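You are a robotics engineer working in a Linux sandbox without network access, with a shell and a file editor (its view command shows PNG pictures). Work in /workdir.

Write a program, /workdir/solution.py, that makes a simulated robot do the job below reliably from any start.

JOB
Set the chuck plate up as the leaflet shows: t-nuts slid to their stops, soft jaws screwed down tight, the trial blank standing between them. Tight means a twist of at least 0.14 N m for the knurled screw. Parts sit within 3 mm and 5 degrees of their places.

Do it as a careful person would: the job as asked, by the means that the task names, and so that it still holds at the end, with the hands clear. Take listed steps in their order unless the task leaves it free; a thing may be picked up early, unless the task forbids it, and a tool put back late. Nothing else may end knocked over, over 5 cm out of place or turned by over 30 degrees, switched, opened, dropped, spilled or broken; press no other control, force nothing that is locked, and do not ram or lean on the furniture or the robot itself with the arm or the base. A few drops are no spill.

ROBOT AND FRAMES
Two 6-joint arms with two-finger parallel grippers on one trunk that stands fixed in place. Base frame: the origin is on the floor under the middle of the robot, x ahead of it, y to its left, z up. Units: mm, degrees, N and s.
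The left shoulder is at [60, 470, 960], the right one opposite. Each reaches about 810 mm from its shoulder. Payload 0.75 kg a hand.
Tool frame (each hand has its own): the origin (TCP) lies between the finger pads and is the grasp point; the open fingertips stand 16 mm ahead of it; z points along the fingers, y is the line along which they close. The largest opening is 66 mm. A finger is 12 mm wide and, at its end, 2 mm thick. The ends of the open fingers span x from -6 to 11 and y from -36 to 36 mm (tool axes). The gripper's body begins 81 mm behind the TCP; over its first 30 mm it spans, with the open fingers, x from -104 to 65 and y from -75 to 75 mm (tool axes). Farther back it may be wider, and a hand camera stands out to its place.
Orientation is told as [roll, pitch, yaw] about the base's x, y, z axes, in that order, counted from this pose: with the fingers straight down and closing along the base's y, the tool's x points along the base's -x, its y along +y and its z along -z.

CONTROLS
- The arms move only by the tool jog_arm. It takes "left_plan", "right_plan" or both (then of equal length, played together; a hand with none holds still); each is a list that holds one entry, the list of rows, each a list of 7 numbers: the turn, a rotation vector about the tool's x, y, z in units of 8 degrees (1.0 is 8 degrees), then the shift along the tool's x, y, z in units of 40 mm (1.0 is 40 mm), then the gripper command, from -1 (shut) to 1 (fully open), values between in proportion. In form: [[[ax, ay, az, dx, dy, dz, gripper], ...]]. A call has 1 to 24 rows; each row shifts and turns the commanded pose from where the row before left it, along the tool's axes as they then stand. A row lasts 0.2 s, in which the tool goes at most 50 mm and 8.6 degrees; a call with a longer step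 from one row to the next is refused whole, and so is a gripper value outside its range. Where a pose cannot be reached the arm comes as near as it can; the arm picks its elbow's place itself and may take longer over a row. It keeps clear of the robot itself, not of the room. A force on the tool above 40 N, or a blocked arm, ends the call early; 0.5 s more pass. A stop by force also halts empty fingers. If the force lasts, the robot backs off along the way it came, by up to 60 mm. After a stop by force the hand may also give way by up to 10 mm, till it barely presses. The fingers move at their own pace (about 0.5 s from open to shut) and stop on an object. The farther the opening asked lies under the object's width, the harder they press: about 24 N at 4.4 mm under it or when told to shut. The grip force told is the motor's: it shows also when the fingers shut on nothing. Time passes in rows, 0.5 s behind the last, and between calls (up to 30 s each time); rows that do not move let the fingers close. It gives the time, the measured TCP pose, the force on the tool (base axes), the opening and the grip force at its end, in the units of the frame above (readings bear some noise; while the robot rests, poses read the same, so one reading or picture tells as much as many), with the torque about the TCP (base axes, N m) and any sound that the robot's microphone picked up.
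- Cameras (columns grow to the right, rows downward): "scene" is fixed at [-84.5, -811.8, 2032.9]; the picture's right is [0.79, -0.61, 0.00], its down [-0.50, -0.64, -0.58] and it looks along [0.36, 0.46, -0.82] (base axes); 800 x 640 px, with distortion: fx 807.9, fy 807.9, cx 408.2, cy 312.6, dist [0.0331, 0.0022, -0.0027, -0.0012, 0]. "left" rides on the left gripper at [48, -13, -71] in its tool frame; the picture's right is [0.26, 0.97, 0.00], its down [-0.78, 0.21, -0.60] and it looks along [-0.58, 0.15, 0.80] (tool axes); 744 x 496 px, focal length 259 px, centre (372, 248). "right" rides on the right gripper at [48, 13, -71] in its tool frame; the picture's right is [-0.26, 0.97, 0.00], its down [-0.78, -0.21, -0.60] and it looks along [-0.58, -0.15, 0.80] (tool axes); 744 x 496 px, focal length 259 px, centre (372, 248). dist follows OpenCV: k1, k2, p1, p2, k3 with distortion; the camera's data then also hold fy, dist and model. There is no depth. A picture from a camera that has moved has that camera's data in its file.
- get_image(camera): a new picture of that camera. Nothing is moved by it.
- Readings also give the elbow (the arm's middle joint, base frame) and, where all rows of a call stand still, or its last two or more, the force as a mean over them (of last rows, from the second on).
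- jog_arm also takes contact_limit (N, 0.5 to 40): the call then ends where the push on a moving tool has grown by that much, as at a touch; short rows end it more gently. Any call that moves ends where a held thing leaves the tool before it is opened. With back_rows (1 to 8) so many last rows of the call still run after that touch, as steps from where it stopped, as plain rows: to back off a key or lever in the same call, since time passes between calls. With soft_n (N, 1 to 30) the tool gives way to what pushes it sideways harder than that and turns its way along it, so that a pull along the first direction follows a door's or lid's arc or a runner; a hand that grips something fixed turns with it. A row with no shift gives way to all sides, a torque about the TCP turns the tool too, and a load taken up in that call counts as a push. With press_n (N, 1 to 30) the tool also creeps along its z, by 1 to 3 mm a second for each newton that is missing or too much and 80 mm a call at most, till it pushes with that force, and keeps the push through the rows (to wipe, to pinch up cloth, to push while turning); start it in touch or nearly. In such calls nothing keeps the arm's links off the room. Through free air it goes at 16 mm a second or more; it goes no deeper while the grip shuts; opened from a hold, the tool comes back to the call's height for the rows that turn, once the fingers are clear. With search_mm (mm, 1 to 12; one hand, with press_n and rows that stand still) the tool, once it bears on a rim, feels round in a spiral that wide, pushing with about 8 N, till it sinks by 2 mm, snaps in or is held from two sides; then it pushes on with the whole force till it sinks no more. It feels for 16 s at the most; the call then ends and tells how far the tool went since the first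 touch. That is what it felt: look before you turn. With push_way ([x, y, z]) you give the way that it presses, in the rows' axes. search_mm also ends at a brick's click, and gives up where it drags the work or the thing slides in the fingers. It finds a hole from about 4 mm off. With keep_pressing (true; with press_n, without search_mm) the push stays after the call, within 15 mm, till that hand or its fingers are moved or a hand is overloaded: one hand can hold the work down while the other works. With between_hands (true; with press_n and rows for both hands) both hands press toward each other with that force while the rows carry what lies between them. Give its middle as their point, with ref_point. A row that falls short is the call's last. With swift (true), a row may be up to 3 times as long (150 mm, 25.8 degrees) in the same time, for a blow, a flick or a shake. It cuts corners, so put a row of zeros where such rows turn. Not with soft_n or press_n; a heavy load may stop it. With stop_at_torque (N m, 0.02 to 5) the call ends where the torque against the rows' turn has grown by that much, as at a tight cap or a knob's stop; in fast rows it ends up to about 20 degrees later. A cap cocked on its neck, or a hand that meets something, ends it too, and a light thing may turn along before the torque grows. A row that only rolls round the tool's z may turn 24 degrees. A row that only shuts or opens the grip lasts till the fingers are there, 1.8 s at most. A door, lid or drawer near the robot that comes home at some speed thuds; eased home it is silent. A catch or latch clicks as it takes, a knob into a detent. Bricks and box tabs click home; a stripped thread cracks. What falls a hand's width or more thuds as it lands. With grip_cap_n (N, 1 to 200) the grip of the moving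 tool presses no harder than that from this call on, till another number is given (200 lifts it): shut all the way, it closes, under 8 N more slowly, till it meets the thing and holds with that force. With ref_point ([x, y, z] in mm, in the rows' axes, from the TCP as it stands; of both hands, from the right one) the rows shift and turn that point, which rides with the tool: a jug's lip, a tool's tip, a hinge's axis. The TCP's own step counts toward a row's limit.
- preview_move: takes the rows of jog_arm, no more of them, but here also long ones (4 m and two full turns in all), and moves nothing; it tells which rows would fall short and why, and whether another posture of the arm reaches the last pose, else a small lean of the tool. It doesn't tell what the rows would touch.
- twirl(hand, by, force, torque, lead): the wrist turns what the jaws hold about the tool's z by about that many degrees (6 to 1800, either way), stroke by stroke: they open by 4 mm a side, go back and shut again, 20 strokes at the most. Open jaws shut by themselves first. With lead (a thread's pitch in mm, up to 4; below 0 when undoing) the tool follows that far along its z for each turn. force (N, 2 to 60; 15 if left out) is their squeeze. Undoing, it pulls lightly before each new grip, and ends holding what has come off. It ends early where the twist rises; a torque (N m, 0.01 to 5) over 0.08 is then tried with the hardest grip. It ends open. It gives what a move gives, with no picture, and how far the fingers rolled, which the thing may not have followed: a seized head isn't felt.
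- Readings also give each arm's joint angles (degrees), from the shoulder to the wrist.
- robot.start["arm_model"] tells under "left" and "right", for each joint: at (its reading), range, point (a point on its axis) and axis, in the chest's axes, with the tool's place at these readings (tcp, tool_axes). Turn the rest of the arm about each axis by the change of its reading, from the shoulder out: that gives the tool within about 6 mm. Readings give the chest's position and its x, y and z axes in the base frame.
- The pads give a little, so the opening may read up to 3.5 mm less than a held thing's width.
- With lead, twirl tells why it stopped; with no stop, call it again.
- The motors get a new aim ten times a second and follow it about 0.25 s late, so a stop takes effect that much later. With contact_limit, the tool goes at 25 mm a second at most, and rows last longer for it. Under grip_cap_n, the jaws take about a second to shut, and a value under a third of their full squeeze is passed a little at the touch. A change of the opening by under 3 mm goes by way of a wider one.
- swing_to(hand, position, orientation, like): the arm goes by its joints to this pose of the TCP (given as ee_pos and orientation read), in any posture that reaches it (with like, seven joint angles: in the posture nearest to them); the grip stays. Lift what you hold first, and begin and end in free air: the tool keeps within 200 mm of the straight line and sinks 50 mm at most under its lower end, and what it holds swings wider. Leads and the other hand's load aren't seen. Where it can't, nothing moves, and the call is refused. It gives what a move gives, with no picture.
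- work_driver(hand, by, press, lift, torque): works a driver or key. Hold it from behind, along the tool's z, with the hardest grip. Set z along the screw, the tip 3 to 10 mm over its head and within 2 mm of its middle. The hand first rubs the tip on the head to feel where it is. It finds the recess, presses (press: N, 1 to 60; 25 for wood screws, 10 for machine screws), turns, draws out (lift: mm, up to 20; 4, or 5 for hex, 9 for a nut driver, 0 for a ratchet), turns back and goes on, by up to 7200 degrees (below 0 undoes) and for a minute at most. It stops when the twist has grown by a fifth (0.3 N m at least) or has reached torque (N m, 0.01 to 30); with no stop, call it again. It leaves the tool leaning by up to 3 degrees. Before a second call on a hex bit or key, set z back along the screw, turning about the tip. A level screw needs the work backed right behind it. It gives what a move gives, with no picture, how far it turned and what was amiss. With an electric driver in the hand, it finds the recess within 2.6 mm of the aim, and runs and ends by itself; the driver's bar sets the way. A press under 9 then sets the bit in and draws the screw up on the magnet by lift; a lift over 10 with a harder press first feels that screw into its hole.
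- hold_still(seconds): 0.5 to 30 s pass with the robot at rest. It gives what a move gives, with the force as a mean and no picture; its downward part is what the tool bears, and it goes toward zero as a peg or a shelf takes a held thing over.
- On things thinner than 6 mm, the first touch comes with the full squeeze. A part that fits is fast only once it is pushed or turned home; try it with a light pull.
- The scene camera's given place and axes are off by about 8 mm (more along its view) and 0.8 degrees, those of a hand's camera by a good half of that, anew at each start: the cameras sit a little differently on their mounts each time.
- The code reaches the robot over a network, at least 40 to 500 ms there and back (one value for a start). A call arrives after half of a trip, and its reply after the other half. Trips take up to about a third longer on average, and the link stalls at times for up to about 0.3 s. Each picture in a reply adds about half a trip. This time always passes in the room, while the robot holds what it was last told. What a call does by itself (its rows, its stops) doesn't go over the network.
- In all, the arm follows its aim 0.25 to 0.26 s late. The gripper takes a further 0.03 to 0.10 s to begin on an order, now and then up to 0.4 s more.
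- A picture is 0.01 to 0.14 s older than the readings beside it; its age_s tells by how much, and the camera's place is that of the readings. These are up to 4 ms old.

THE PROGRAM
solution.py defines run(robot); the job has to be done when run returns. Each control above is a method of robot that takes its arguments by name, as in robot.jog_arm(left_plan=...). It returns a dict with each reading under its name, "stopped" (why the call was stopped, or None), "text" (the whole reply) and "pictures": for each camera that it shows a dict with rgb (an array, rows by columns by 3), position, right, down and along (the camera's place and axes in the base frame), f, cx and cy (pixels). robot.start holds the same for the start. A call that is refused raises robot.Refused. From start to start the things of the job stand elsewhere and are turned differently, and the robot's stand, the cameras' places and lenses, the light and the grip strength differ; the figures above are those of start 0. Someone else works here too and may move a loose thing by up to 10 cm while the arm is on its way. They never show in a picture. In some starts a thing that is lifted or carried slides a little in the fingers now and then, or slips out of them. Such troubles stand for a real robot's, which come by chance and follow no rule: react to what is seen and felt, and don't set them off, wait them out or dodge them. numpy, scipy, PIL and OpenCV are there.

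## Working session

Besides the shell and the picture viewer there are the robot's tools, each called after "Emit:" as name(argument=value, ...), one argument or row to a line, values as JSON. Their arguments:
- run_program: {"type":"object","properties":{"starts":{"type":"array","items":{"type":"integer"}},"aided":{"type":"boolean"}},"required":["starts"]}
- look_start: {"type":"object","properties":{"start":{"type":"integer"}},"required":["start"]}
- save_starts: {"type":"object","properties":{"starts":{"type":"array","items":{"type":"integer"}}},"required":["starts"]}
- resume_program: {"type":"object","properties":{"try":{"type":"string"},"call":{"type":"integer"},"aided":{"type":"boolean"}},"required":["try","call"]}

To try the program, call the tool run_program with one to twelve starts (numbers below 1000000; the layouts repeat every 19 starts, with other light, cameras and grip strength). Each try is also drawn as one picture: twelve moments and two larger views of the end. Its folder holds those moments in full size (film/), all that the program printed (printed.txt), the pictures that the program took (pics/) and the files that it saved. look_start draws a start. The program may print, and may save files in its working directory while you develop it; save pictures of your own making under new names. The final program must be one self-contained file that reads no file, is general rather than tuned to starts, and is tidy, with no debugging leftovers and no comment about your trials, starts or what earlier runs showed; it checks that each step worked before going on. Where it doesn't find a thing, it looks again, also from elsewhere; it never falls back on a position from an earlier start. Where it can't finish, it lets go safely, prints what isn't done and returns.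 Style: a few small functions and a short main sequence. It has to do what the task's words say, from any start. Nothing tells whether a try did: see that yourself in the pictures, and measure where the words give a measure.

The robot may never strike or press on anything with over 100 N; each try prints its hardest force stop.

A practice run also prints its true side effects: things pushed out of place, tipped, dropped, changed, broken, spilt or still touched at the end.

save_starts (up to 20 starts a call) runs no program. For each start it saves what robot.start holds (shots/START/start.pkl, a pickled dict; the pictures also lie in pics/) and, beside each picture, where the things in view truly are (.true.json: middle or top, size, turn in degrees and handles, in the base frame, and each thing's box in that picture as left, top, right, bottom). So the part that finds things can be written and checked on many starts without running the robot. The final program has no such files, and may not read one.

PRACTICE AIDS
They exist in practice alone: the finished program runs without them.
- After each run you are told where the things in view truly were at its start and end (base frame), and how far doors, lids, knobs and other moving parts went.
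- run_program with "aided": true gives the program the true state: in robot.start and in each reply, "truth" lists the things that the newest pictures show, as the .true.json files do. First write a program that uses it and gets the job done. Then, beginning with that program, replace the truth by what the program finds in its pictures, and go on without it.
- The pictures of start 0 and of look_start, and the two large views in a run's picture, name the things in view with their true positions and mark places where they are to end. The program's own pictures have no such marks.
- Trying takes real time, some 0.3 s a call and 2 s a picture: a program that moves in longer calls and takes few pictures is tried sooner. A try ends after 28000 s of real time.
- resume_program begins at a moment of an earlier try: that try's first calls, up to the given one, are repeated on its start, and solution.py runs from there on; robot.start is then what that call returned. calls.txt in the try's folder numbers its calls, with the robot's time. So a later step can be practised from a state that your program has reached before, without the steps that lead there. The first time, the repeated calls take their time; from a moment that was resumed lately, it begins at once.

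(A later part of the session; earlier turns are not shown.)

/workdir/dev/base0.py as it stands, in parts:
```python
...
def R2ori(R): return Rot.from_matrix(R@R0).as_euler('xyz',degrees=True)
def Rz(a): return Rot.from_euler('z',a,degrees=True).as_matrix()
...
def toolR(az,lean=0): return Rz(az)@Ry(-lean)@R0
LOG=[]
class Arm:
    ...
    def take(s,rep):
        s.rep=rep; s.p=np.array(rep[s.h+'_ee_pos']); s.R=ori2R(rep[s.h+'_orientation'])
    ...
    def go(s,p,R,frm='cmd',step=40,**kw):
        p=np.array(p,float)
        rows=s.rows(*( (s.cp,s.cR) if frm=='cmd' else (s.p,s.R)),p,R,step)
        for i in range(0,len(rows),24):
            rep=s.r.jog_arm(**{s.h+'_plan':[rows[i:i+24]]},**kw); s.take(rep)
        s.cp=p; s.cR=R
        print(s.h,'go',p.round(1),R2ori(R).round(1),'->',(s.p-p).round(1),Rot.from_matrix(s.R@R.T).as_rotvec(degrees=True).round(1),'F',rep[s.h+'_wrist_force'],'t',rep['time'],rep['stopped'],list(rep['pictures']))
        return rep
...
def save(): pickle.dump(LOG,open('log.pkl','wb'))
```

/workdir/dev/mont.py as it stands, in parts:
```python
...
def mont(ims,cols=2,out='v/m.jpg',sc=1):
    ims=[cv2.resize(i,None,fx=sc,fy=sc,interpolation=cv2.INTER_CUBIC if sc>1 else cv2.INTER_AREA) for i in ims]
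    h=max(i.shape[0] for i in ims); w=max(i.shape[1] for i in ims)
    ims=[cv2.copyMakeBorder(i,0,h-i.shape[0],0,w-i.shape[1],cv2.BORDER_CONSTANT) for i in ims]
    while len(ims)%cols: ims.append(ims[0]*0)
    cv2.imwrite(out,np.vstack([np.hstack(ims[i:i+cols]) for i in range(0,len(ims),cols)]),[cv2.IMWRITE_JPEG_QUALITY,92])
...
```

View /workdir/v/a.jpg

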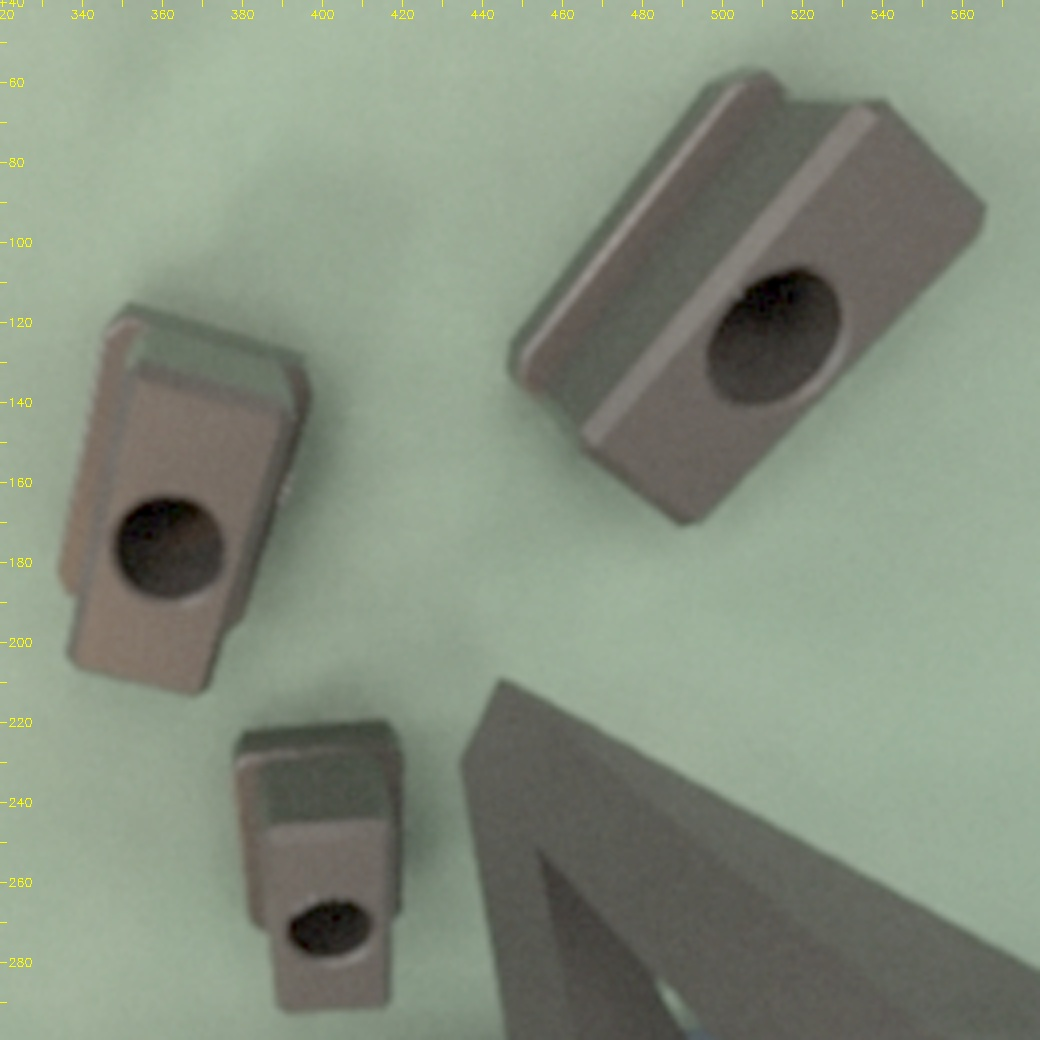

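View /workdir/v/b.jpg

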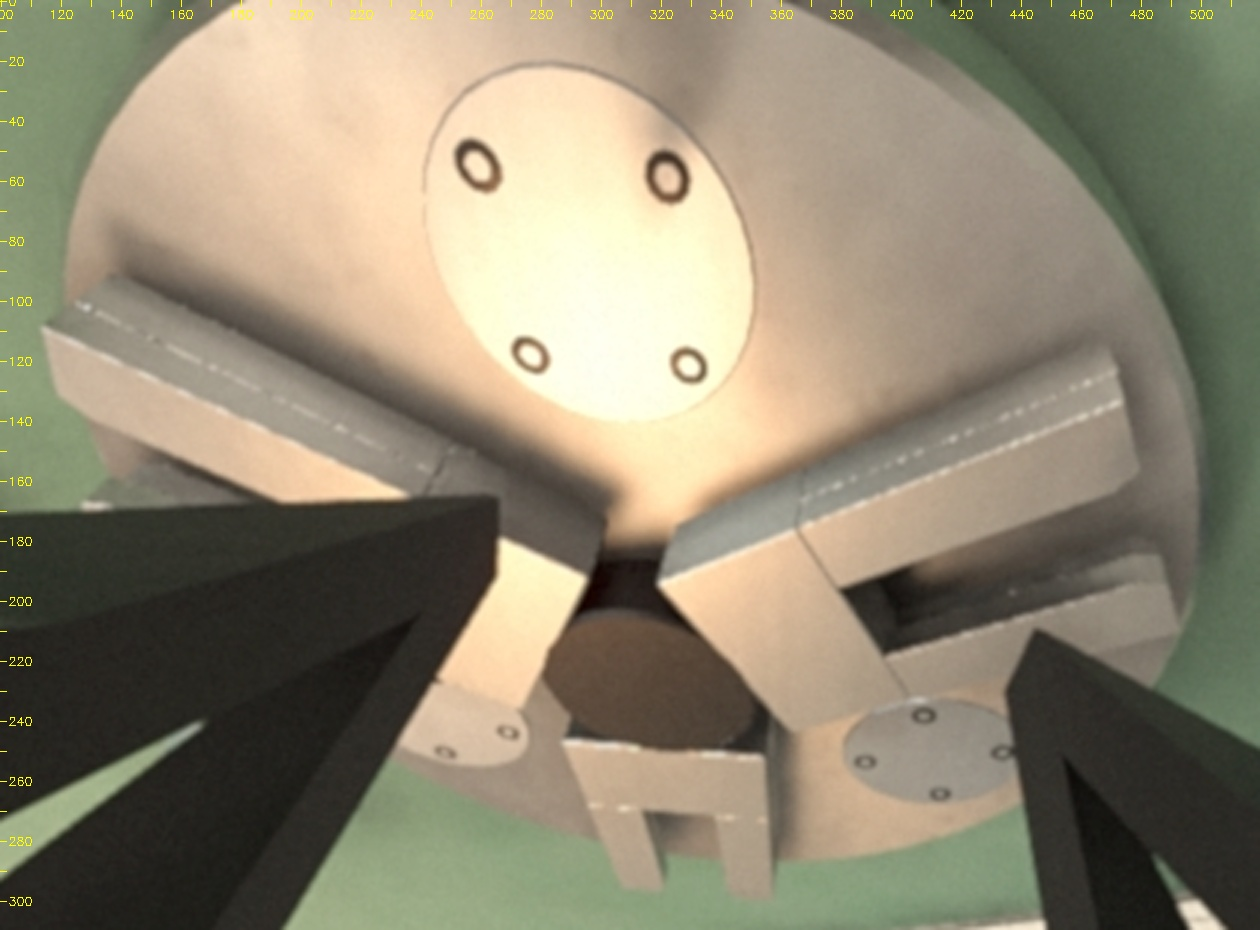

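```bash
cd /workdir; cat > dev/kin.py <<'EOF'
def rot(axis,deg):
    return Rot.from_rotvec(np.asarray(axis,float)*np.radians(deg)).as_matrix()
EX,EY,EZ=np.eye(3)
UP=np.array([59.5,0,300.]); FORE=300.; HAND=199.7
def fk(h,q):
    s=1 if h=='right' else -1
    R=rot(EZ,s*q[0])@rot(EY,q[1]); p=np.array([60,-470*s,960.])+R@UP
    R=R@rot(EY,q[2]); p=p+R[:,2]*FORE
    R=R@rot(EZ,s*q[3])@rot(EY,q[4])@rot(EZ,s*q[5])
    return p+R[:,2]*HAND,R
def ik(h,p,R):
    s=1 if h=='right' else -1
    w=p-R[:,2]*HAND-np.array([60,-470*s,960.])
    az=np.degrees(np.arctan2(w[1],w[0])); r=np.hypot(w[0],w[1]); d=np.linalg.norm(w); a=np.linalg.norm(UP)
    c=(d*d-a*a-FORE**2)/(2*a*FORE)
    if c>1: return None
    bend=np.arccos(c); off=np.degrees(np.arctan2(UP[0],UP[2]))
    q1=np.degrees(np.arctan2(r,w[2])-np.arctan2(FORE*np.sin(bend),a+FORE*np.cos(bend)))-off
    q2=np.degrees(bend)+off
    e=Rot.from_matrix((rot(EZ,az)@rot(EY,q1+q2)).T@R).as_euler('ZYZ',degrees=True)
    return np.array([s*az,q1,q2,s*e[0],e[1],s*e[2]])
def q6(rep,h): return np.delete(np.array(rep[h+'_joint angles']),2)
EOF
cat > dev/t.py <<'EOF'
exec(open('dev/base0.py').read()); exec(open('dev/kin.py').read())
for s in range(0,19,3):
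    st=pickle.load(open(f'shots/{s}/start.pkl','rb'))
    for h in('left','right'):
        q=np.delete(st['arm_model'][h]['at'],2); p,R=fk(h,q)
        print(h,(p-st[h+'_ee_pos']).round(1),(R2ori(R)-st[h+'_orientation']).round(2),(ik(h,p,R)-q).round(2), (p-[0,0,960]-st['arm_model'][h]['tcp']).round(1))
        c=st['pictures'][h]; Rc=np.array([c['right'],c['down'],c['along']]).T
        print('   ',(R.T@(c['position']-p)).round(1),(R.T@Rc).T.round(3).tolist(),c['f'],c['cx'],c['cy'],c.get('dist'))
EOF
python3 dev/t.py
```

```text
left [-0.1  0.   0.1] [ 0.01  0.09 -0.01] [ 0.  0.  0. -0. -0.  0.] [-0.1  0.   0. ]
    [ 47.3 -11.8 -70.8] [[0.257, 0.966, 0.001], [-0.775, 0.207, -0.597], [-0.577, 0.153, 0.803]] 259.3 372.0 248.0 None
right [ 0.2 -0.1  0. ] [-0.04  0.05  0.02] [-0.  0. -0.  0. -0. -0.] [-0.1 -0.   0.1]
    [ 48.2  13.  -71.2] [[-0.257, 0.967, 0.001], [-0.775, -0.206, -0.597], [-0.577, -0.154, 0.802]] 259.3 372.0 248.0 None
left [ 0.1 -0.2  0.1] [-0.01  0.03 -0.06] [-0.  0. -0.  0.  0. -0.] [-0.1  0.   0.1]
    [ 48.  -11.7 -70.7] [[0.257, 0.966, 0.001], [-0.775, 0.206, -0.598], [-0.578, 0.153, 0.802]] 259.3 372.0 248.0 None
right [-0.2 -0.3  0. ] [-0.03  0.    0.01] [-0.  0. -0.  0.  0.  0.] [-0.1 -0.   0. ]
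    [ 48.   12.9 -71.3] [[-0.257, 0.967, -0.0], [-0.775, -0.206, -0.598], [-0.578, -0.153, 0.801]] 259.3 372.0 248.0 None
left [-0.2  0.   0. ] [-0.01  0.09 -0.06] [-0.  0. -0.  0.  0. -0.] [-0.1  0.   0.1]
    [ 47.3 -12.2 -70.9] [[0.257, 0.966, 0.001], [-0.775, 0.207, -0.597], [-0.577, 0.153, 0.802]] 259.3 372.0 248.0 None
right [-0.2 -0.1  0. ] [-0.01  0.07  0.03] [ 0.  0. -0.  0.  0.  0.] [-0.1  0.   0.1]
    [ 48.3  12.9 -71.2] [[-0.256, 0.967, 0.001], [-0.776, -0.205, -0.597], [-0.577, -0.154, 0.802]] 259.3 372.0 248.0 None
left [-0.1 -0.1 -0.1] [ 0.    0.05 -0.09] [-0.  0. -0.  0. -0. -0.] [-0.1 -0.1  0. ]
    [ 48.8 -13.3 -70.6] [[0.257, 0.967, -0.0], [-0.775, 0.206, -0.597], [-0.577, 0.153, 0.802]] 259.3 372.0 248.0 None
right [-0.2  0.  -0. ] [0.05 0.08 0.1 ] [ 0.  0. -0. -0.  0. -0.] [-0.1  0.  -0. ]
    [ 47.8  12.5 -71.1] [[-0.257, 0.966, -0.0], [-0.775, -0.207, -0.597], [-0.577, -0.153, 0.802]] 259.3 372.0 248.0 None
left [-0.2  0.1  0. ] [-0.02  0.07 -0.05] [-0.  0. -0.  0.  0.  0.] [-0.2  0.1  0. ]
    [ 47.1 -12.1 -70.7] [[0.257, 0.966, 0.002], [-0.775, 0.207, -0.596], [-0.577, 0.152, 0.803]] 259.3 372.0 248.0 None
right [-0.2 -0.2  0. ] [-0.02  0.03  0.05] [-0.  0. -0.  0.  0.  0.] [-0.1 -0.1  0. ]
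    [ 48.   13.  -71.1] [[-0.257, 0.966, 0.001], [-0.775, -0.205, -0.597], [-0.577, -0.154, 0.802]] 259.3 372.0 248.0 None
left [-0.2 -0.   0.1] [-0.03  0.06 -0.06] [ 0.  0. -0. -0.  0.  0.] [-0.2  0.1  0.1]
    [ 46.9 -13.2 -70.5] [[0.257, 0.966, 0.0], [-0.775, 0.206, -0.597], [-0.577, 0.153, 0.802]] 259.3 372.0 248.0 None
right [-0.   0.1  0.1] [-0.01  0.07  0.03] [ 0.  0. -0. -0.  0.  0.] [-0.1 -0.   0.1]
    [ 48.   13.1 -71.3] [[-0.257, 0.967, -0.0], [-0.775, -0.206, -0.597], [-0.577, -0.153, 0.802]] 259.3 372.0 248.0 None
left [-0.1  0.2  0.1] [ 0.01  0.   -0.01] [ 0. -0.  0.  0. -0.  0.] [-0.1  0.1  0. ]
    [ 49.1 -12.4 -70.6] [[0.257, 0.966, -0.0], [-0.776, 0.206, -0.596], [-0.576, 0.153, 0.803]] 259.3 372.0 248.0 None
right [-0.  0. -0.] [0.03 0.04 0.04] [ 0.  0. -0.  0.  0.  0.] [-0.  -0.1  0.1]
    [ 48.8  13.  -70.6] [[-0.257, 0.967, 0.0], [-0.776, -0.206, -0.597], [-0.576, -0.153, 0.803]] 259.3 372.0 248.0 None
```

```bash
cd /workdir; cat > dev/e2.py <<'EOF'
def run(robot):
    rng=np.random.default_rng(0)
    D=[]
    for h,p0,az in(('left',[400,250,900],-30),('left',[520,130,900],-35),('left',[330,400,900],0),('right',[400,-200,900],30)):
        A=Arm(robot,h)
        R=toolR(az); p0=np.array(p0,float)
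        if h=='right':
            robot.swing_to(hand='left',position=[350,450,950],orientation=[0,0,0])
        rep=robot.swing_to(hand=h,position=list(p0),orientation=list(R2ori(R))); A.take(rep); A.cp=p0; A.cR=R
        print(rep['text'][:400])
        q0=ik(h,p0,R); q=q0.copy()
        for i in range(45):
            amp=[0.3,1,3][i%3] if i%9<6 else 0
            q=q+rng.normal(size=6)*amp-(q-q0)*0.15*(amp>1)
            p,R=fk(h,q)
            rows=A.rows(A.cp,A.cR,p,R,step=20)
            rep=robot.jog_arm(**{h+'_plan':[rows]}); A.cp,A.cR=p,R
            D.append((h,q.copy(),q6(rep,h),rep['time'],len(rows),rep[h+'_wrist_force'],rep[h+'_torque'],rep[h+'_ee_pos'],rep[h+'_orientation']))
    pickle.dump(D,open('fric.pkl','wb'))
EOF
cat dev/base0.py dev/kin.py dev/e2.py > solution.py
```

```text
(no output)
```

Emit:
run_program(
  starts=[3,8],
)

```text
start 3: the program ran to its end; ended at 161 s after 185 calls; force stops 0; side effects: none; picture: runs/004_start3/film.png
truly, at the start (base frame, mm): bare chuck plate middle [447.0, 160.0, 761.0], turned -17.0 degrees; t-nut middle [341.0, 447.0, 754.0], turned -48.0 degrees; soft jaw middle [395.0, -26.0, 757.0], turned 157.0 degrees; t-nut middle [346.0, 385.0, 754.0], turned -30.0 degrees; soft jaw middle [401.0, -152.0, 757.0], turned -154.0 degrees; t-nut middle [406.0, 391.0, 754.0], turned -9.0 degrees; soft jaw middle [337.0, -276.0, 757.0], turned 145.0 degrees; trial blank middle [506.0, -34.0, 777.0], turned 77.0 degrees; knurled screw middle [491.0, 450.0, 765.0], turned -90.0 degrees; knurled screw middle [491.0, 400.0, 765.0], turned -90.0 degrees; knurled screw middle [492.0, 350.0, 765.0], turned -90.0 degrees; screw holder middle [491.0, 400.0, 751.0], turned -90.0 degrees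; leaflet middle [753.0, 219.0, 873.0], turned -76.0 degrees
truly, at the end (base frame, mm): bare chuck plate middle [447.0, 160.0, 761.0], turned -17.0 degrees; t-nut middle [341.0, 447.0, 754.0], turned -48.0 degrees; soft jaw middle [395.0, -26.0, 757.0], turned 157.0 degrees; t-nut middle [346.0, 385.0, 754.0], turned -30.0 degrees; soft jaw middle [401.0, -152.0, 757.0], turned -154.0 degrees; t-nut middle [406.0, 391.0, 754.0], turned -9.0 degrees; soft jaw middle [337.0, -276.0, 757.0], turned 145.0 degrees; trial blank middle [506.0, -34.0, 777.0], turned 77.0 degrees; knurled screw middle [491.0, 450.0, 765.0], turned -90.0 degrees; knurled screw middle [491.0, 400.0, 765.0], turned -90.0 degrees; knurled screw middle [492.0, 350.0, 765.0], turned -90.0 degrees; screw holder middle [491.0, 400.0, 751.0], turned -90.0 degrees; green sensor lead middle [383.0, 755.0, 743.0]; green plug middle [521.0, 731.0, 746.0], turned -90.0 degrees; green plug middle [521.0, 779.0, 746.0], turned -90.0 degrees; red plug middle [481.0, 826.0, 747.0], turned -90.0 degrees
time: 1.1
left_ee_pos: [399.3, 250.5, 899.3]
left_orientation: [0.1, 0.3, -29.5]
left_wrist_force: [1.2, -0.9, 1.5]
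left_torque: [-0.01, 0.06, 0.03]
left_finger_gap: 65.9
left_grasp_force: 0.1
left_joint angles: [32.9, 15.4, 0.0, 101.2, -0.1, 63.8, 3.5]
left_elbow: [174.9, 395.0, 1232.9]
right_ee_pos: [280.1, -67.2, 1067.1]
right_orientation: [-0.9, 0.3, 0.2]
right_wrist_force: [-1.3, -2.0, -0.9]

time: 41.5
left_ee_pos: [517.9, 133.6, 890.7]
left_orientation: [0.3, 1.4, -34.7]
left_wrist_force: [-5.3, 3.1, -0.8]
left_torque: [-0.02, -0.07, 0.03]
left_finger_gap: 65.9
left_grasp_force: 0.0
left_joint angles: [36.4, 52.2, 0.0, 39.0, -0.3, 90.3, 1.7]
left_elbow: [280.1, 308.1, 1097.0]
right_ee_pos: [280.3, -66.8, 1067.2]
right_orientation: [-0.9, 0.2, 0.3]
right_wrist_force: [-0.2, 0.4, -0.5]
time: 83.5
left_ee_pos: [328.5, 399.3, 895.4]
left_orientation: [0.4, 1.2, -0.4]
left_wrist_force: [2.4, -0.3, -0.3]
left_torque: [-0.01, 0.04, -0.01]
left_finger_gap: 65.9
left_grasp_force: 0.1
left_joint angles: [14.8, -4.8, 0.0, 129.0, -0.1, 57.1, 14.4]
left_elbow: [93.0, 461.0, 1264.0]
right_ee_pos: [280.2, -66.7, 1067.2]
right_orientation: [-0.9, 0.2, 0.3]
right_wrist_force: [0.1, -0.7, -0.2]
time: 122.8
left_ee_pos: [345.6, 449.9, 945.2]
left_orientation: [0.2, 0.7, -0.1]
left_wrist_force: [-2.0, 0.6, -1.4]
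left_torque: [0.01, -0.04, -0.05]
left_finger_gap: 65.9
left_grasp_force: 0.1
left_joint angles: [4.2, -8.5, 0.0, 122.2, -0.2, 67.0, 4.1]
left_elbow: [74.2, 469.0, 1265.8]
right_ee_pos: [398.2, -201.0, 887.5]
right_orientation: [-0.4, 1.8, 29.7]
right_wrist_force: [2.2, 1.2, -1.2]

start 8: the program ran to its end; ended at 190 s after 185 calls; force stops 0; side effects: none; picture: runs/004_start8/film.png
truly, at the start (base frame, mm): bare chuck plate middle [555.0, 70.0, 761.0], turned 180.0 degrees; t-nut middle [400.0, 438.0, 754.0], turned -2.0 degrees; soft jaw middle [414.0, -99.0, 757.0], turned -156.0 degrees; t-nut middle [414.0, 348.0, 754.0], turned 2.0 degrees; soft jaw middle [569.0, -268.0, 757.0], turned -159.0 degrees; t-nut middle [521.0, 336.0, 754.0], turned -52.0 degrees; soft jaw middle [396.0, -207.0, 757.0], turned 174.0 degrees; trial blank middle [583.0, -96.0, 777.0], turned 6.0 degrees; knurled screw middle [651.0, 359.0, 765.0], turned -119.0 degrees; knurled screw middle [627.0, 315.0, 765.0], turned -119.0 degrees; knurled screw middle [602.0, 272.0, 765.0], turned -119.0 degrees; screw holder middle [627.0, 315.0, 751.0], turned -119.0 degrees
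truly, at the end (base frame, mm): bare chuck plate middle [555.0, 70.0, 761.0], turned -180.0 degrees; t-nut middle [400.0, 438.0, 754.0], turned -2.0 degrees; soft jaw middle [414.0, -99.0, 757.0], turned -156.0 degrees; t-nut middle [414.0, 348.0, 754.0], turned 2.0 degrees; soft jaw middle [569.0, -268.0, 757.0], turned -159.0 degrees; t-nut middle [521.0, 336.0, 754.0], turned -52.0 degrees; soft jaw middle [396.0, -207.0, 757.0], turned 174.0 degrees; trial blank middle [583.0, -96.0, 777.0], turned 6.0 degrees; knurled screw middle [651.0, 359.0, 765.0], turned -119.0 degrees; knurled screw middle [627.0, 315.0, 765.0], turned -119.0 degrees; knurled screw middle [602.0, 272.0, 765.0], turned -119.0 degrees; green sensor lead middle [483.0, 705.0, 743.0]; screw holder middle [627.0, 315.0, 751.0], turned -119.0 degrees; red plug middle [581.0, 776.0, 747.0], turned -90.0 degrees
time: 1.4
left_ee_pos: [399.0, 250.2, 898.9]
left_orientation: [0.0, 0.5, -29.6]
left_wrist_force: [-0.2, -0.8, 0.2]
left_torque: [0.07, 0.01, -0.03]
left_finger_gap: 66.0
left_grasp_force: 0.0
left_joint angles: [33.0, 15.5, 0.0, 101.1, 0.0, 63.9, 3.3]
left_elbow: [174.9, 394.9, 1233.0]
right_ee_pos: [338.6, -96.2, 1002.9]
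right_orientation: [-0.8, 0.6, 0.2]
right_wrist_force: [-1.3, -0.4, -0.3]

time: 49.0
left_ee_pos: [518.0, 133.2, 890.7]
left_orientation: [0.2, 1.3, -34.8]
left_wrist_force: [-3.0, 2.3, 0.2]
left_torque: [0.04, 0.03, 0.01]
left_finger_gap: 66.0
left_grasp_force: 0.1
left_joint angles: [36.4, 52.0, 0.0, 39.4, -0.1, 89.9, 1.5]
left_elbow: [279.9, 307.9, 1098.1]
right_ee_pos: [338.7, -96.1, 1003.3]
right_orientation: [-0.9, 0.6, 0.2]
right_wrist_force: [-0.7, 0.4, 0.7]
rig
time: 97.7
left_ee_pos: [328.4, 400.2, 894.3]
left_orientation: [0.4, 1.2, -0.4]
left_wrist_force: [2.2, -0.9, -0.9]
left_torque: [0.04, 0.09, -0.04]
left_finger_gap: 66.0
left_grasp_force: 0.0
left_joint angles: [14.7, -4.8, 0.0, 129.3, -0.1, 56.8, 14.3]
left_elbow: [92.9, 460.9, 1264.0]
right_ee_pos: [338.6, -96.0, 1003.1]
right_orientation: [-0.9, 0.6, 0.3]
right_wrist_force: [-0.3, -0.4, -0.6]
time: 144.3
left_ee_pos: [346.3, 449.9, 945.7]
left_orientation: [0.2, 0.6, -0.2]
left_wrist_force: [-2.4, -0.1, -1.4]
left_torque: [-0.01, -0.05, -0.02]
left_finger_gap: 66.0
left_grasp_force: 0.1
left_joint angles: [4.1, -8.6, 0.0, 122.2, -0.2, 67.0, 3.9]
left_elbow: [74.1, 469.0, 1266.0]
right_ee_pos: [398.2, -201.4, 886.9]
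right_orientation: [-0.4, 1.9, 29.8]
right_wrist_force: [3.3, 2.8, -1.6
```

```bash
cd /workdir; ls runs; python3 -c "
import pickle,numpy as np,glob
np.set_printoptions(suppress=True,linewidth=200,precision=2)
D=pickle.load(open(glob.glob('runs/*4_start3/fric.pkl')[0],'rb'))
pq=D[0][1];pm=D[0][2]
for d in D[:40]:
    print(d[3],d[4],'dcmd',d[1]-pq,'dm',d[2]-pm,'e',d[1]-d[2]); pq=d[1];pm=d[2]
"
```

```text
002_start17
003_start3
004_start3
004_start8
1.9 1 dcmd [0. 0. 0. 0. 0. 0.] dm [0. 0. 0. 0. 0. 0.] e [-0.06 -0.24  0.02  0.13 -0.18 -0.29]
2.7 1 dcmd [ 1.3   0.95 -0.7  -1.27 -0.62  0.04] dm [ 1.1  0.9  0.  -0.7 -0.7 -0.3] e [ 0.15 -0.19 -0.69 -0.43 -0.11  0.06]
4.0 4 dcmd [-7.18 -0.79 -3.66 -2.01 -1.52 -0.97] dm [-6.9  0.  -3.3 -2.6 -1.5 -0.8] e [-0.13 -0.99 -1.05  0.15 -0.12 -0.12]
4.8 1 dcmd [ 0.12  0.31 -0.04  0.41 -0.2   0.11] dm [ 0.   0.  -0.2  0.5  0.  -0.3] e [-0.01 -0.67 -0.89  0.06 -0.32  0.29]
5.6 1 dcmd [ 0.9   0.09 -0.74 -0.92 -0.46  0.22] dm [ 0.8  0.  -0.6 -0.7 -0.6  0.6] e [ 0.1  -0.58 -1.03 -0.16 -0.18 -0.09]
6.3 1 dcmd [-2.31 -0.71  0.27  2.19  1.09  1.14] dm [-1.9  0.  -0.2  1.5  1.1  1.1] e [-0.31 -1.29 -0.56  0.53 -0.19 -0.05]
7.1 1 dcmd [0. 0. 0. 0. 0. 0.] dm [0.  0.  0.  0.1 0.  0. ] e [-0.31 -1.29 -0.56  0.43 -0.19 -0.05]
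7.9 1 dcmd [0. 0. 0. 0. 0. 0.] dm [0. 0. 0. 0. 0. 0.] e [-0.31 -1.29 -0.56  0.43 -0.19 -0.05]
8.7 1 dcmd [0. 0. 0. 0. 0. 0.] dm [0. 0. 0. 0. 0. 0.] e [-0.31 -1.29 -0.56  0.43 -0.19 -0.05]
9.5 1 dcmd [-0.39  0.12  0.13  0.21 -0.36 -0.2 ] dm [-0.6  0.   0.   0.5 -0.4 -0.3] e [-0.1  -1.17 -0.43  0.14 -0.15  0.05]
10.3 1 dcmd [-0.44 -1.17  1.74 -0.5   0.33 -0.26] dm [-0.4 -0.8  1.3  0.   0.  -0.4] e [-0.13 -1.54  0.   -0.36  0.18  0.19]
11.5 3 dcmd [ 5.94  4.15  2.32 -6.33  0.44  2.02] dm [ 5.8  2.9  2.1 -6.5  0.7  2.4] e [ 0.01 -0.29  0.23 -0.19 -0.08 -0.18]
12.3 1 dcmd [ 0.3  -0.19  0.55 -0.4  -0.2   0.28] dm [ 0.   0.   0.5 -0.1  0.  -0.3] e [ 0.31 -0.48  0.27 -0.49 -0.28  0.4 ]
13.0 1 dcmd [ 0.05  2.    0.19 -0.63 -0.38 -1.09] dm [ 0.1  1.7  0.4 -0.8 -0.5 -0.5] e [ 0.26 -0.17  0.06 -0.32 -0.15 -0.19]
14.0 2 dcmd [-3.59  1.18  1.71  5.27 -1.96  4.86] dm [-3.2  1.2  1.7  4.7 -2.   4.2] e [-0.13 -0.19  0.07  0.25 -0.11  0.46]
14.8 1 dcmd [0. 0. 0. 0. 0. 0.] dm [0.  0.2 0.  0.3 0.  0.1] e [-0.13 -0.39  0.07 -0.05 -0.11  0.36]
15.5 1 dcmd [0. 0. 0. 0. 0. 0.] dm [-0.1  0.   0.   0.1  0.   0. ] e [-0.03 -0.39  0.07 -0.15 -0.11  0.36]
16.3 1 dcmd [0. 0. 0. 0. 0. 0.] dm [0. 0. 0. 0. 0. 0.] e [-0.03 -0.39  0.07 -0.15 -0.11  0.36]
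17.1 1 dcmd [-0.68  0.12 -0.17  0.03 -0.02  0.06] dm [-0.5  0.2  0.   0.   0.   0.3] e [-0.2  -0.48 -0.1  -0.12 -0.14  0.12]
17.8 1 dcmd [ 0.69 -0.76  1.42  0.73  0.84  1.16] dm [0.3 0.  1.3 0.5 0.4 1.1] e [ 0.19 -1.23  0.02  0.11  0.31  0.19]
18.8 2 dcmd [ 3.14  1.74 -0.25 -3.8   0.07 -3.43] dm [ 3.3  0.6  0.  -3.6  0.3 -2.9] e [ 0.04 -0.09 -0.23 -0.1   0.08 -0.34]
19.7 1 dcmd [-0.43  0.08 -0.17 -0.31 -0.31  0.08] dm [-0.3  0.4  0.  -0.2  0.  -0.4] e [-0.09 -0.41 -0.41 -0.2  -0.24  0.14]
20.4 1 dcmd [ 0.36  1.32 -0.01  1.04  1.4   1.15] dm [0.1 1.  0.  0.6 0.7 1. ] e [ 0.17 -0.09 -0.42  0.24  0.47  0.29]
21.6 3 dcmd [-6.78  2.42  0.61  2.21  1.42  0.36] dm [-6.6  2.4  0.2  2.4  1.5  0.3] e [-0.01 -0.07 -0.01  0.05  0.38  0.34]
22.4 1 dcmd [0. 0. 0. 0. 0. 0.] dm [0.  0.1 0.1 0.  0.1 0.1] e [-0.01 -0.17 -0.11  0.05  0.28  0.24]
23.1 1 dcmd [0. 0. 0. 0. 0. 0.] dm [0. 0. 0. 0. 0. 0.] e [-0.01 -0.17 -0.11  0.05  0.28  0.24]
23.9 1 dcmd [0. 0. 0. 0. 0. 0.] dm [0. 0. 0. 0. 0. 0.] e [-0.01 -0.17 -0.11  0.05  0.28  0.24]
24.7 1 dcmd [-0.16 -0.07  0.54 -0.01  0.03 -0.45] dm [ 0.   0.   0.4  0.   0.2 -0.1] e [-0.17 -0.24  0.03  0.03  0.11 -0.1 ]
25.4 1 dcmd [1.65 0.92 1.07 0.05 0.92 0.37] dm [1.4 0.8 1.  0.  0.7 0.2] e [ 0.08 -0.12  0.1   0.08  0.32  0.07]
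26.8 4 dcmd [ 2.95 -2.21 -5.17  3.69 -5.86 -1.55] dm [ 2.9 -0.6 -4.3  3.6 -5.2 -1.6] e [ 0.13 -1.73 -0.77  0.17 -0.33  0.11]
27.6 1 dcmd [-0.06 -0.31  0.18 -0.06 -0.13  0.16] dm [ 0.  -0.1 -0.1  0.   0.   0. ] e [ 0.07 -1.94 -0.49  0.11 -0.46  0.27]
28.4 1 dcmd [-0.48  1.39  0.35 -0.47 -1.94 -1.31] dm [-0.2  0.   0.  -0.2 -2.2 -0.5] e [-0.2  -0.55 -0.13 -0.16 -0.21 -0.54]
29.6 3 dcmd [ 4.01 -1.73 -0.9   5.06 -2.71 -2.19] dm [ 3.8 -0.3 -0.5  4.5 -2.5 -2.4] e [ 0.01 -1.99 -0.53  0.4  -0.42 -0.32]
30.4 1 dcmd [0. 0. 0. 0. 0. 0.] dm [ 0.   0.  -0.1  0.1  0.  -0.1] e [ 0.01 -1.99 -0.43  0.3  -0.42 -0.22]
31.1 1 dcmd [0. 0. 0. 0. 0. 0.] dm [0. 0. 0. 0. 0. 0.] e [ 0.01 -1.99 -0.43  0.3  -0.42 -0.22]
31.9 1 dcmd [0. 0. 0. 0. 0. 0.] dm [ 0.  -0.1 -0.1  0.   0.   0. ] e [ 0.01 -1.89 -0.33  0.3  -0.42 -0.22]
32.7 1 dcmd [-0.   -0.17 -0.26  0.92 -0.02 -0.6 ] dm [ 0.  -0.1 -0.1  1.  -0.1 -0.5] e [ 0.01 -1.96 -0.49  0.22 -0.34 -0.33]
33.4 1 dcmd [-0.65  0.68 -0.5   1.36  1.   -0.15] dm [-0.5  0.  -0.5  1.3  0.8 -0.5] e [-0.14 -1.28 -0.49  0.28 -0.14  0.02]
34.6 3 dcmd [-1.17 -4.41 -1.9  -5.39  5.01  4.78] dm [-1.3 -3.8 -1.8 -4.7  5.1  4.3] e [-0.01 -1.89 -0.6  -0.42 -0.23  0.5 ]
35.4 1 dcmd [-0.38 -0.35 -0.53 -0.29 -0.93 -0.34] dm [-0.2 -0.5 -0.3 -0.7 -0.9  0.3] e [-0.19 -1.75 -0.83 -0.   -0.26 -0.14]
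```

```bash
cd /workdir; cat > dev/g1.py <<'EOF'
exec(open('dev/base0.py').read()); exec(open('dev/kin.py').read())
import cv2,sys
sys.path.insert(0,'dev'); from mont import mont
np.set_printoptions(suppress=True,linewidth=200,precision=2)
L=dict(pickle.load(open('runs/003_start3/log.pkl','rb')))
def cam(p): return np.array(p['position']),np.array([p['right'],p['down'],p['along']]).T
def proj(c,R,X,f=259.3):
    Y=(X-c)@R; return Y[...,:2]/Y[...,2:]*f+[372,248]
def rect(p,c,R,ctr,z,half=130,k=3):
    g=(np.arange(2*half*k)/k-half); X=np.stack([*np.meshgrid(g+ctr[0],-g+ctr[1]),np.full((len(g),)*2,z)],-1)
    uv=proj(c,R,X).astype(np.float32); return cv2.remap(p['rgb'],uv[...,0],uv[...,1],cv2.INTER_CUBIC)
if __name__=='__main__':
    ims=[]
    for t in('p1','p2','p4','p5'):
        p=L[t]['pictures']['left']; ims.append(rect(p,*cam(p),(447,160),762)[...,::-1])
    mont(ims)
EOF
python3 dev/g1.py
```

```text
(no output)
```

View /workdir/v/m.jpg

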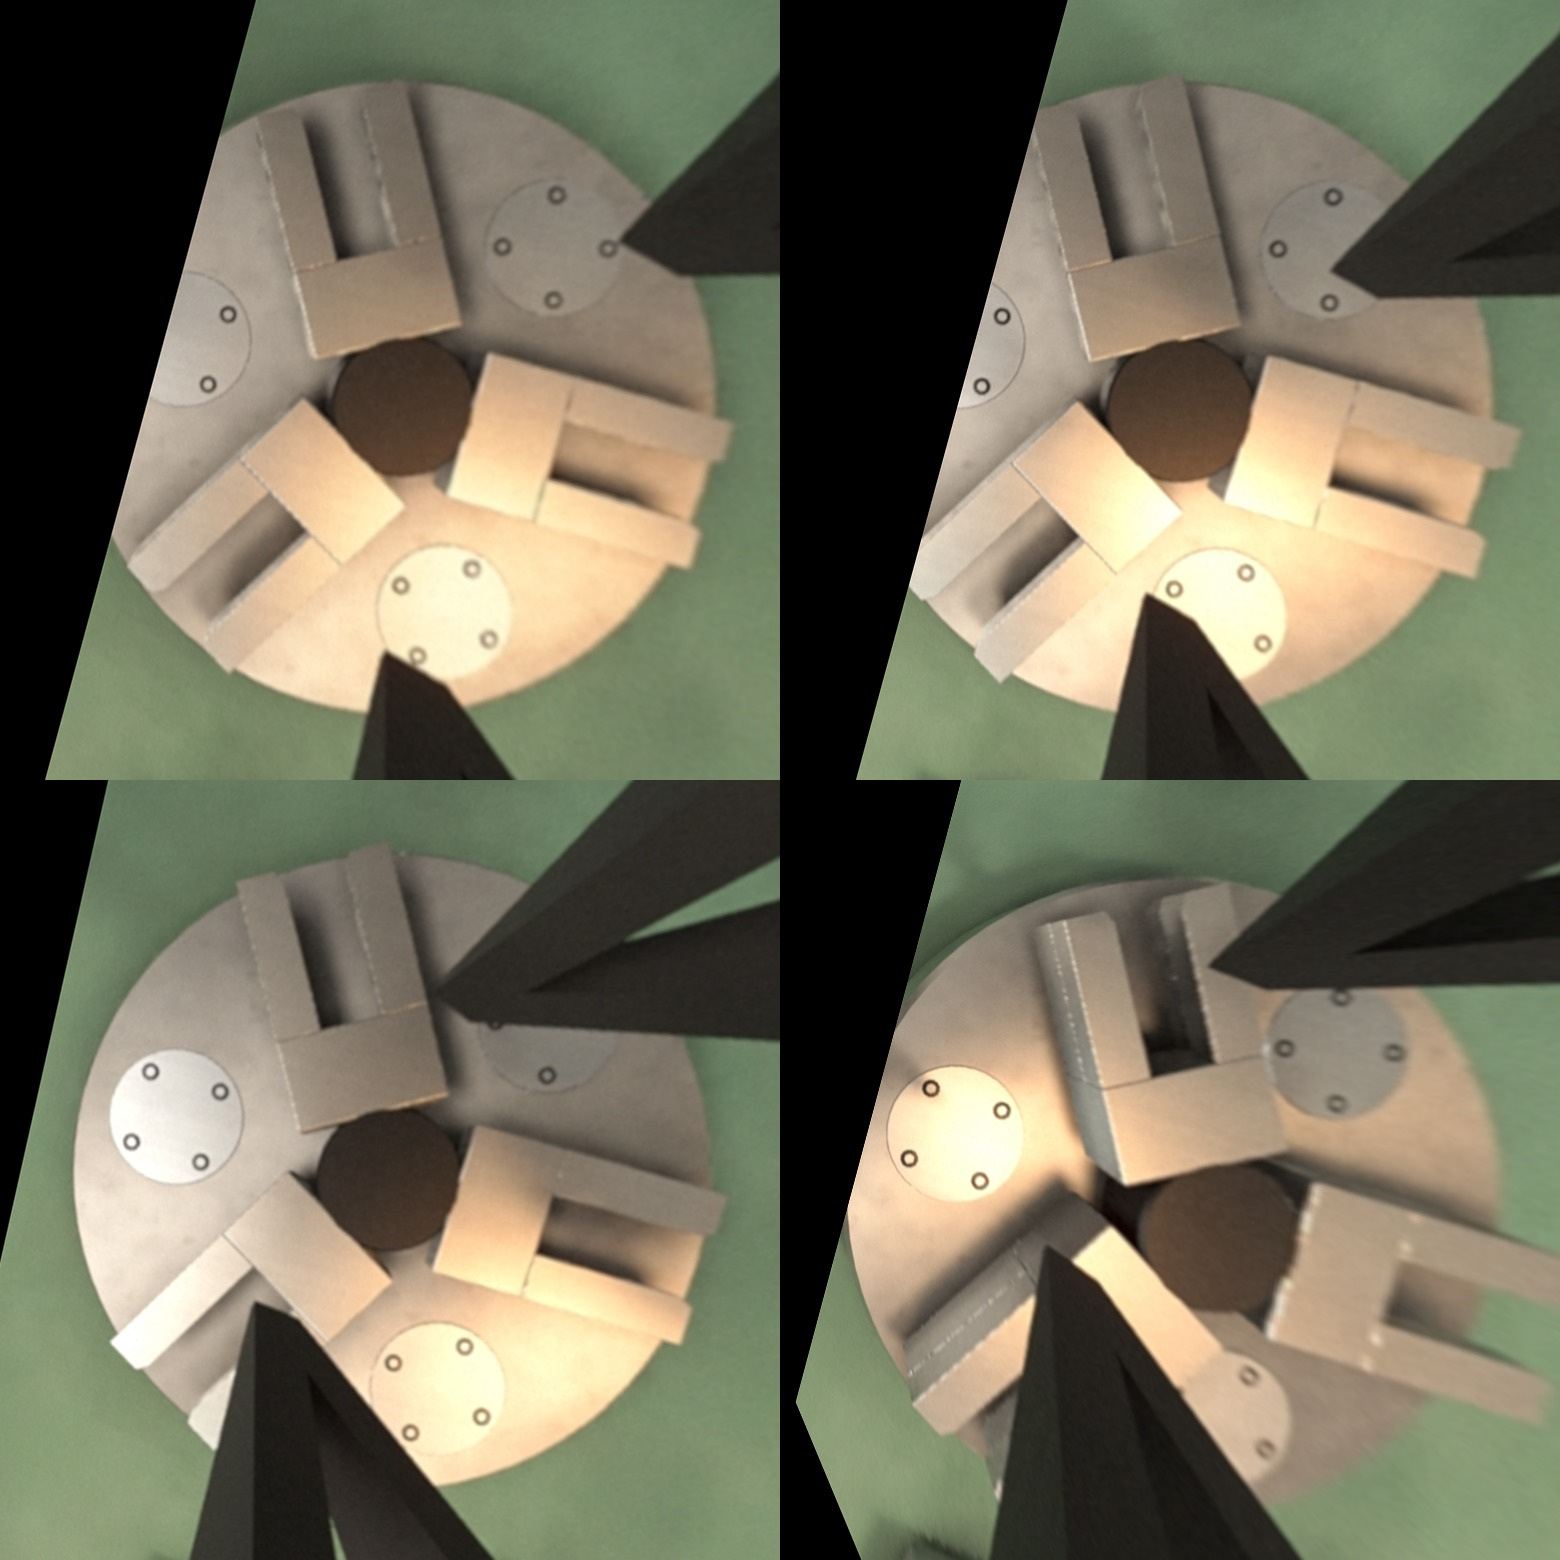

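```bash
cd /workdir; cat > dev/g2.py <<'EOF'
exec(open('dev/g1.py').read().split("if __name__")[0])
from scipy.optimize import least_squares
from scipy import ndimage as ndi
def ringmodel(rc=72,rr=17.5):
    return np.array([[rc*np.cos(a)+rr*np.cos(a+b),rc*np.sin(a)+rr*np.sin(a+b),0] for a in np.radians([60,180,300]) for b in np.radians([45,135,225,315])])
def ringscore(top,k):
    g=np.log(top.astype(np.float32).mean(2)+8); n=int(4.2*k); y,x=np.mgrid[-n:n+1,-n:n+1]/k; r=np.hypot(x,y)
    t=-np.exp(-((r-2.3)/0.75)**2).astype(np.float32)
    s=cv2.matchTemplate(g,t,cv2.TM_CCOEFF_NORMED,mask=(r<4.2).astype(np.float32)); s=np.nan_to_num(s,posinf=0,neginf=0)
    return np.pad(s,n)
obs={}
for t in('p1','p2','p3','p4','p5'):
    p=L[t]['pictures']['left']; c,R=cam(p); k=3; top=rect(p,c,R,(447,160),762); s=ringscore(top,k)
    ys,xs=np.nonzero((s==ndi.maximum_filter(s,15))&(s>.6)&(top.mean(2)>40))
    P=[]
    for y,x in zip(ys,xs):
        dx=(s[y,x+1]-s[y,x-1])/2/(2*s[y,x]-s[y,x+1]-s[y,x-1]); dy=(s[y+1,x]-s[y-1,x])/2/(2*s[y,x]-s[y+1,x]-s[y-1,x])
        P.append([(x+dx)/k-130+447,-((y+dy)/k-130)+160,762])
    P=np.array(P); M=ringmodel()@Rz(-17).T+[447,160,762]
    d=np.linalg.norm(P[:,None]-M,axis=2); ok=d.min(1)<13; ids=d.argmin(1)[ok]
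    obs[t]=(c,R,ids,proj(c,R,P[ok])); print(t,len(P),ids,s[ys,xs])
def unpack(x):
    return x[0],x[1],[(obs[t][0]+x[2+6*i:5+6*i],Rot.from_rotvec(x[5+6*i:8+6*i],degrees=True).as_matrix()@obs[t][1]) for i,t in enumerate(obs)]
def res(x):
    rc,rr,cs=unpack(x); M=ringmodel(72,rr)@Rz(-17).T+[447,160,762]
    return np.concatenate([(proj(c,R,M[obs[t][2]])-obs[t][3]).ravel() for t,(c,R) in zip(obs,cs)])
r=least_squares(res,np.r_[72,17.5,np.zeros(30)],loss='soft_l1',f_scale=.3); print(r.x[:2],r.fun.std()); print(r.x[2:].reshape(-1,6)); print(r.fun)
pickle.dump(dict(zip(obs,unpack(r.x)[2])),open('dev/cams3.pkl','wb'))
EOF
python3 dev/g2.py
```

```text
p1 10 [ 0  1  3  2  6  5  9 10  8] [0.94 0.95 0.87 0.93 0.96 0.95 0.89 0.91 0.88 0.63]
p2 8 [ 0  1  2  6  5  9 10  8] [0.95 0.95 0.95 0.95 0.93 0.94 0.96 0.92]
p3 4 [0 1 9 8] [0.96 0.96 0.95 0.94]
p4 9 [ 7  2  6  4  5  9 10  8 11] [0.96 0.97 0.96 0.94 0.94 0.95 0.94 0.95 0.94]
p5 9 [1 3 7 2 6 4 5 8] [0.89 0.77 0.92 0.81 0.95 0.96 0.94 0.78 0.72]
[64.76 17.02] 1.95871998207745
[[ 4.57  7.68 -2.75 -1.1   1.26 -0.77]
 [ 6.24  7.06 -2.52 -0.96  1.5  -0.57]
 [ 4.53  8.09 -3.36 -1.11  0.73 -0.45]
 [ 8.01  8.26 -3.18 -1.88  2.05 -0.81]
 [ 4.78 14.91 -5.23 -3.48  0.55 -0.11]]
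[  0.03  -0.01  -0.04  -0.05  -0.03   0.05  -0.04   0.01   0.07   0.05  -0.07  -0.06   0.07   0.02  -0.01  -0.07   0.03   0.06  -0.     0.05  -0.04  -0.07  -0.07   0.04   0.06   0.04  -0.08  -0.07
   0.06   0.02   0.08  -0.07  -0.01   0.09  -0.01   0.02   0.01  -0.03   0.     0.03  -0.    -0.02   0.02  -0.02  -0.03   0.04   0.     0.02  -0.04  -0.    -0.03   0.04   0.11  -0.01   0.03  -0.12
   0.     0.12  -0.05  -0.05   0.05   0.38   0.28  -0.08  -0.84   0.94   0.21  -0.81  -0.23   0.25   0.16  -0.28   0.73  -1.11 -17.05   0.09]
```

```bash
cd /workdir; cat > dev/e3.py <<'EOF'
def settle(A,p,R,n=4):
    p=np.array(p,float)
    A.go(p,R)
    off=np.zeros(3)
    for i in range(n):
        e=p-A.p
        if np.linalg.norm(e)<1.5: break
        off+=e*0.8; A.go(p+off,R)
def grip(A,g,**kw):
    A.g=g; rep=A.r.jog_arm(**{A.h+'_plan':[[[0,0,0,0,0,0,g]]*3]},**kw); A.take(rep); print('grip',rep[A.h+'_finger_gap'],rep[A.h+'_grasp_force'],rep[A.h+'_wrist_force'])
def look(tag,A,cams):
    for c in cams:
        rep=A.r.get_image(camera=c); LOG.append((tag+'_'+c,dict(rep),dict(A.rep)))
def run(robot):
    L=Arm(robot,'left'); Rr=Arm(robot,'right')
    # jaw with the right hand
    Rr.go([401,-152,900],toolR(26)); settle(Rr,[401,-152,820],toolR(26)); look('j0',Rr,['right'])
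    settle(Rr,[401,-152,775],toolR(26)); look('j1',Rr,['right']); grip(Rr,-1); look('j2',Rr,['right'])
    Rr.go([401,-152,900],toolR(26)); print(robot.hold_still(seconds=1)['text'])
    L.go([400,200,1000],toolR(-30))
    Rr.go([380,0,960],toolR(70,80)); 
    for i,(p,az,le) in enumerate([([380,110,930],-90,60),([400,90,930],-90,60),([380,70,900],-80,60)]):
        L.go(p,toolR(az,le)); look(f'ju{i}',L,['left'])
    L.go([400,250,950],toolR(-30))
    Rr.go([401,-152,900],toolR(26)); Rr.go([401,-152,800],toolR(26)); settle(Rr,[401,-152,776],toolR(26)); grip(Rr,1); Rr.go([401,-152,950],toolR(26))
    # side views of slots
    a=np.radians(223); u=np.array([np.cos(a),np.sin(a),0]); C=np.array([447,160,0.])
    Rr.go(C+u*170+[0,0,900],toolR(43,30))
    for i,(r,z,le) in enumerate([(150,810,35),(135,800,40),(125,785,30)]):
        Rr.go(C+u*r+[0,0,z],toolR(43,le)); look(f'slot{i}',Rr,['right'])
    Rr.go(C+u*170+[0,0,900],toolR(43,30)); Rr.go([350,-250,950],toolR(26))
    # drag the plate by a rail
    a=np.radians(103); u=np.array([np.cos(a),np.sin(a),0])
    P=C+u*60-[5,7,0]
    L.go(P+[0,0,880],toolR(-77)); settle(L,P+[0,0,815],toolR(-77)); look('d0',L,['left'])
    settle(L,P+[0,0,786],toolR(-77)); grip(L,-1); look('d1',L,['left'])
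    for i in range(8):
        L.go(L.cp-[0,-10,0],toolR(-77),step=4)
    look('d2',L,['left'])
    for i in range(5):
        L.go(L.cp,toolR(-77+8*(i+1)),step=4); print(L.rep['left_torque'])
    look('d3',L,['left'])
    grip(L,1); L.go(L.cp+[0,0,120],L.cR); look('d4',L,['left','scene'])
    save()
EOF
cat dev/base0.py dev/kin.py dev/e3.py > solution.py
```

```text
(no output)
```

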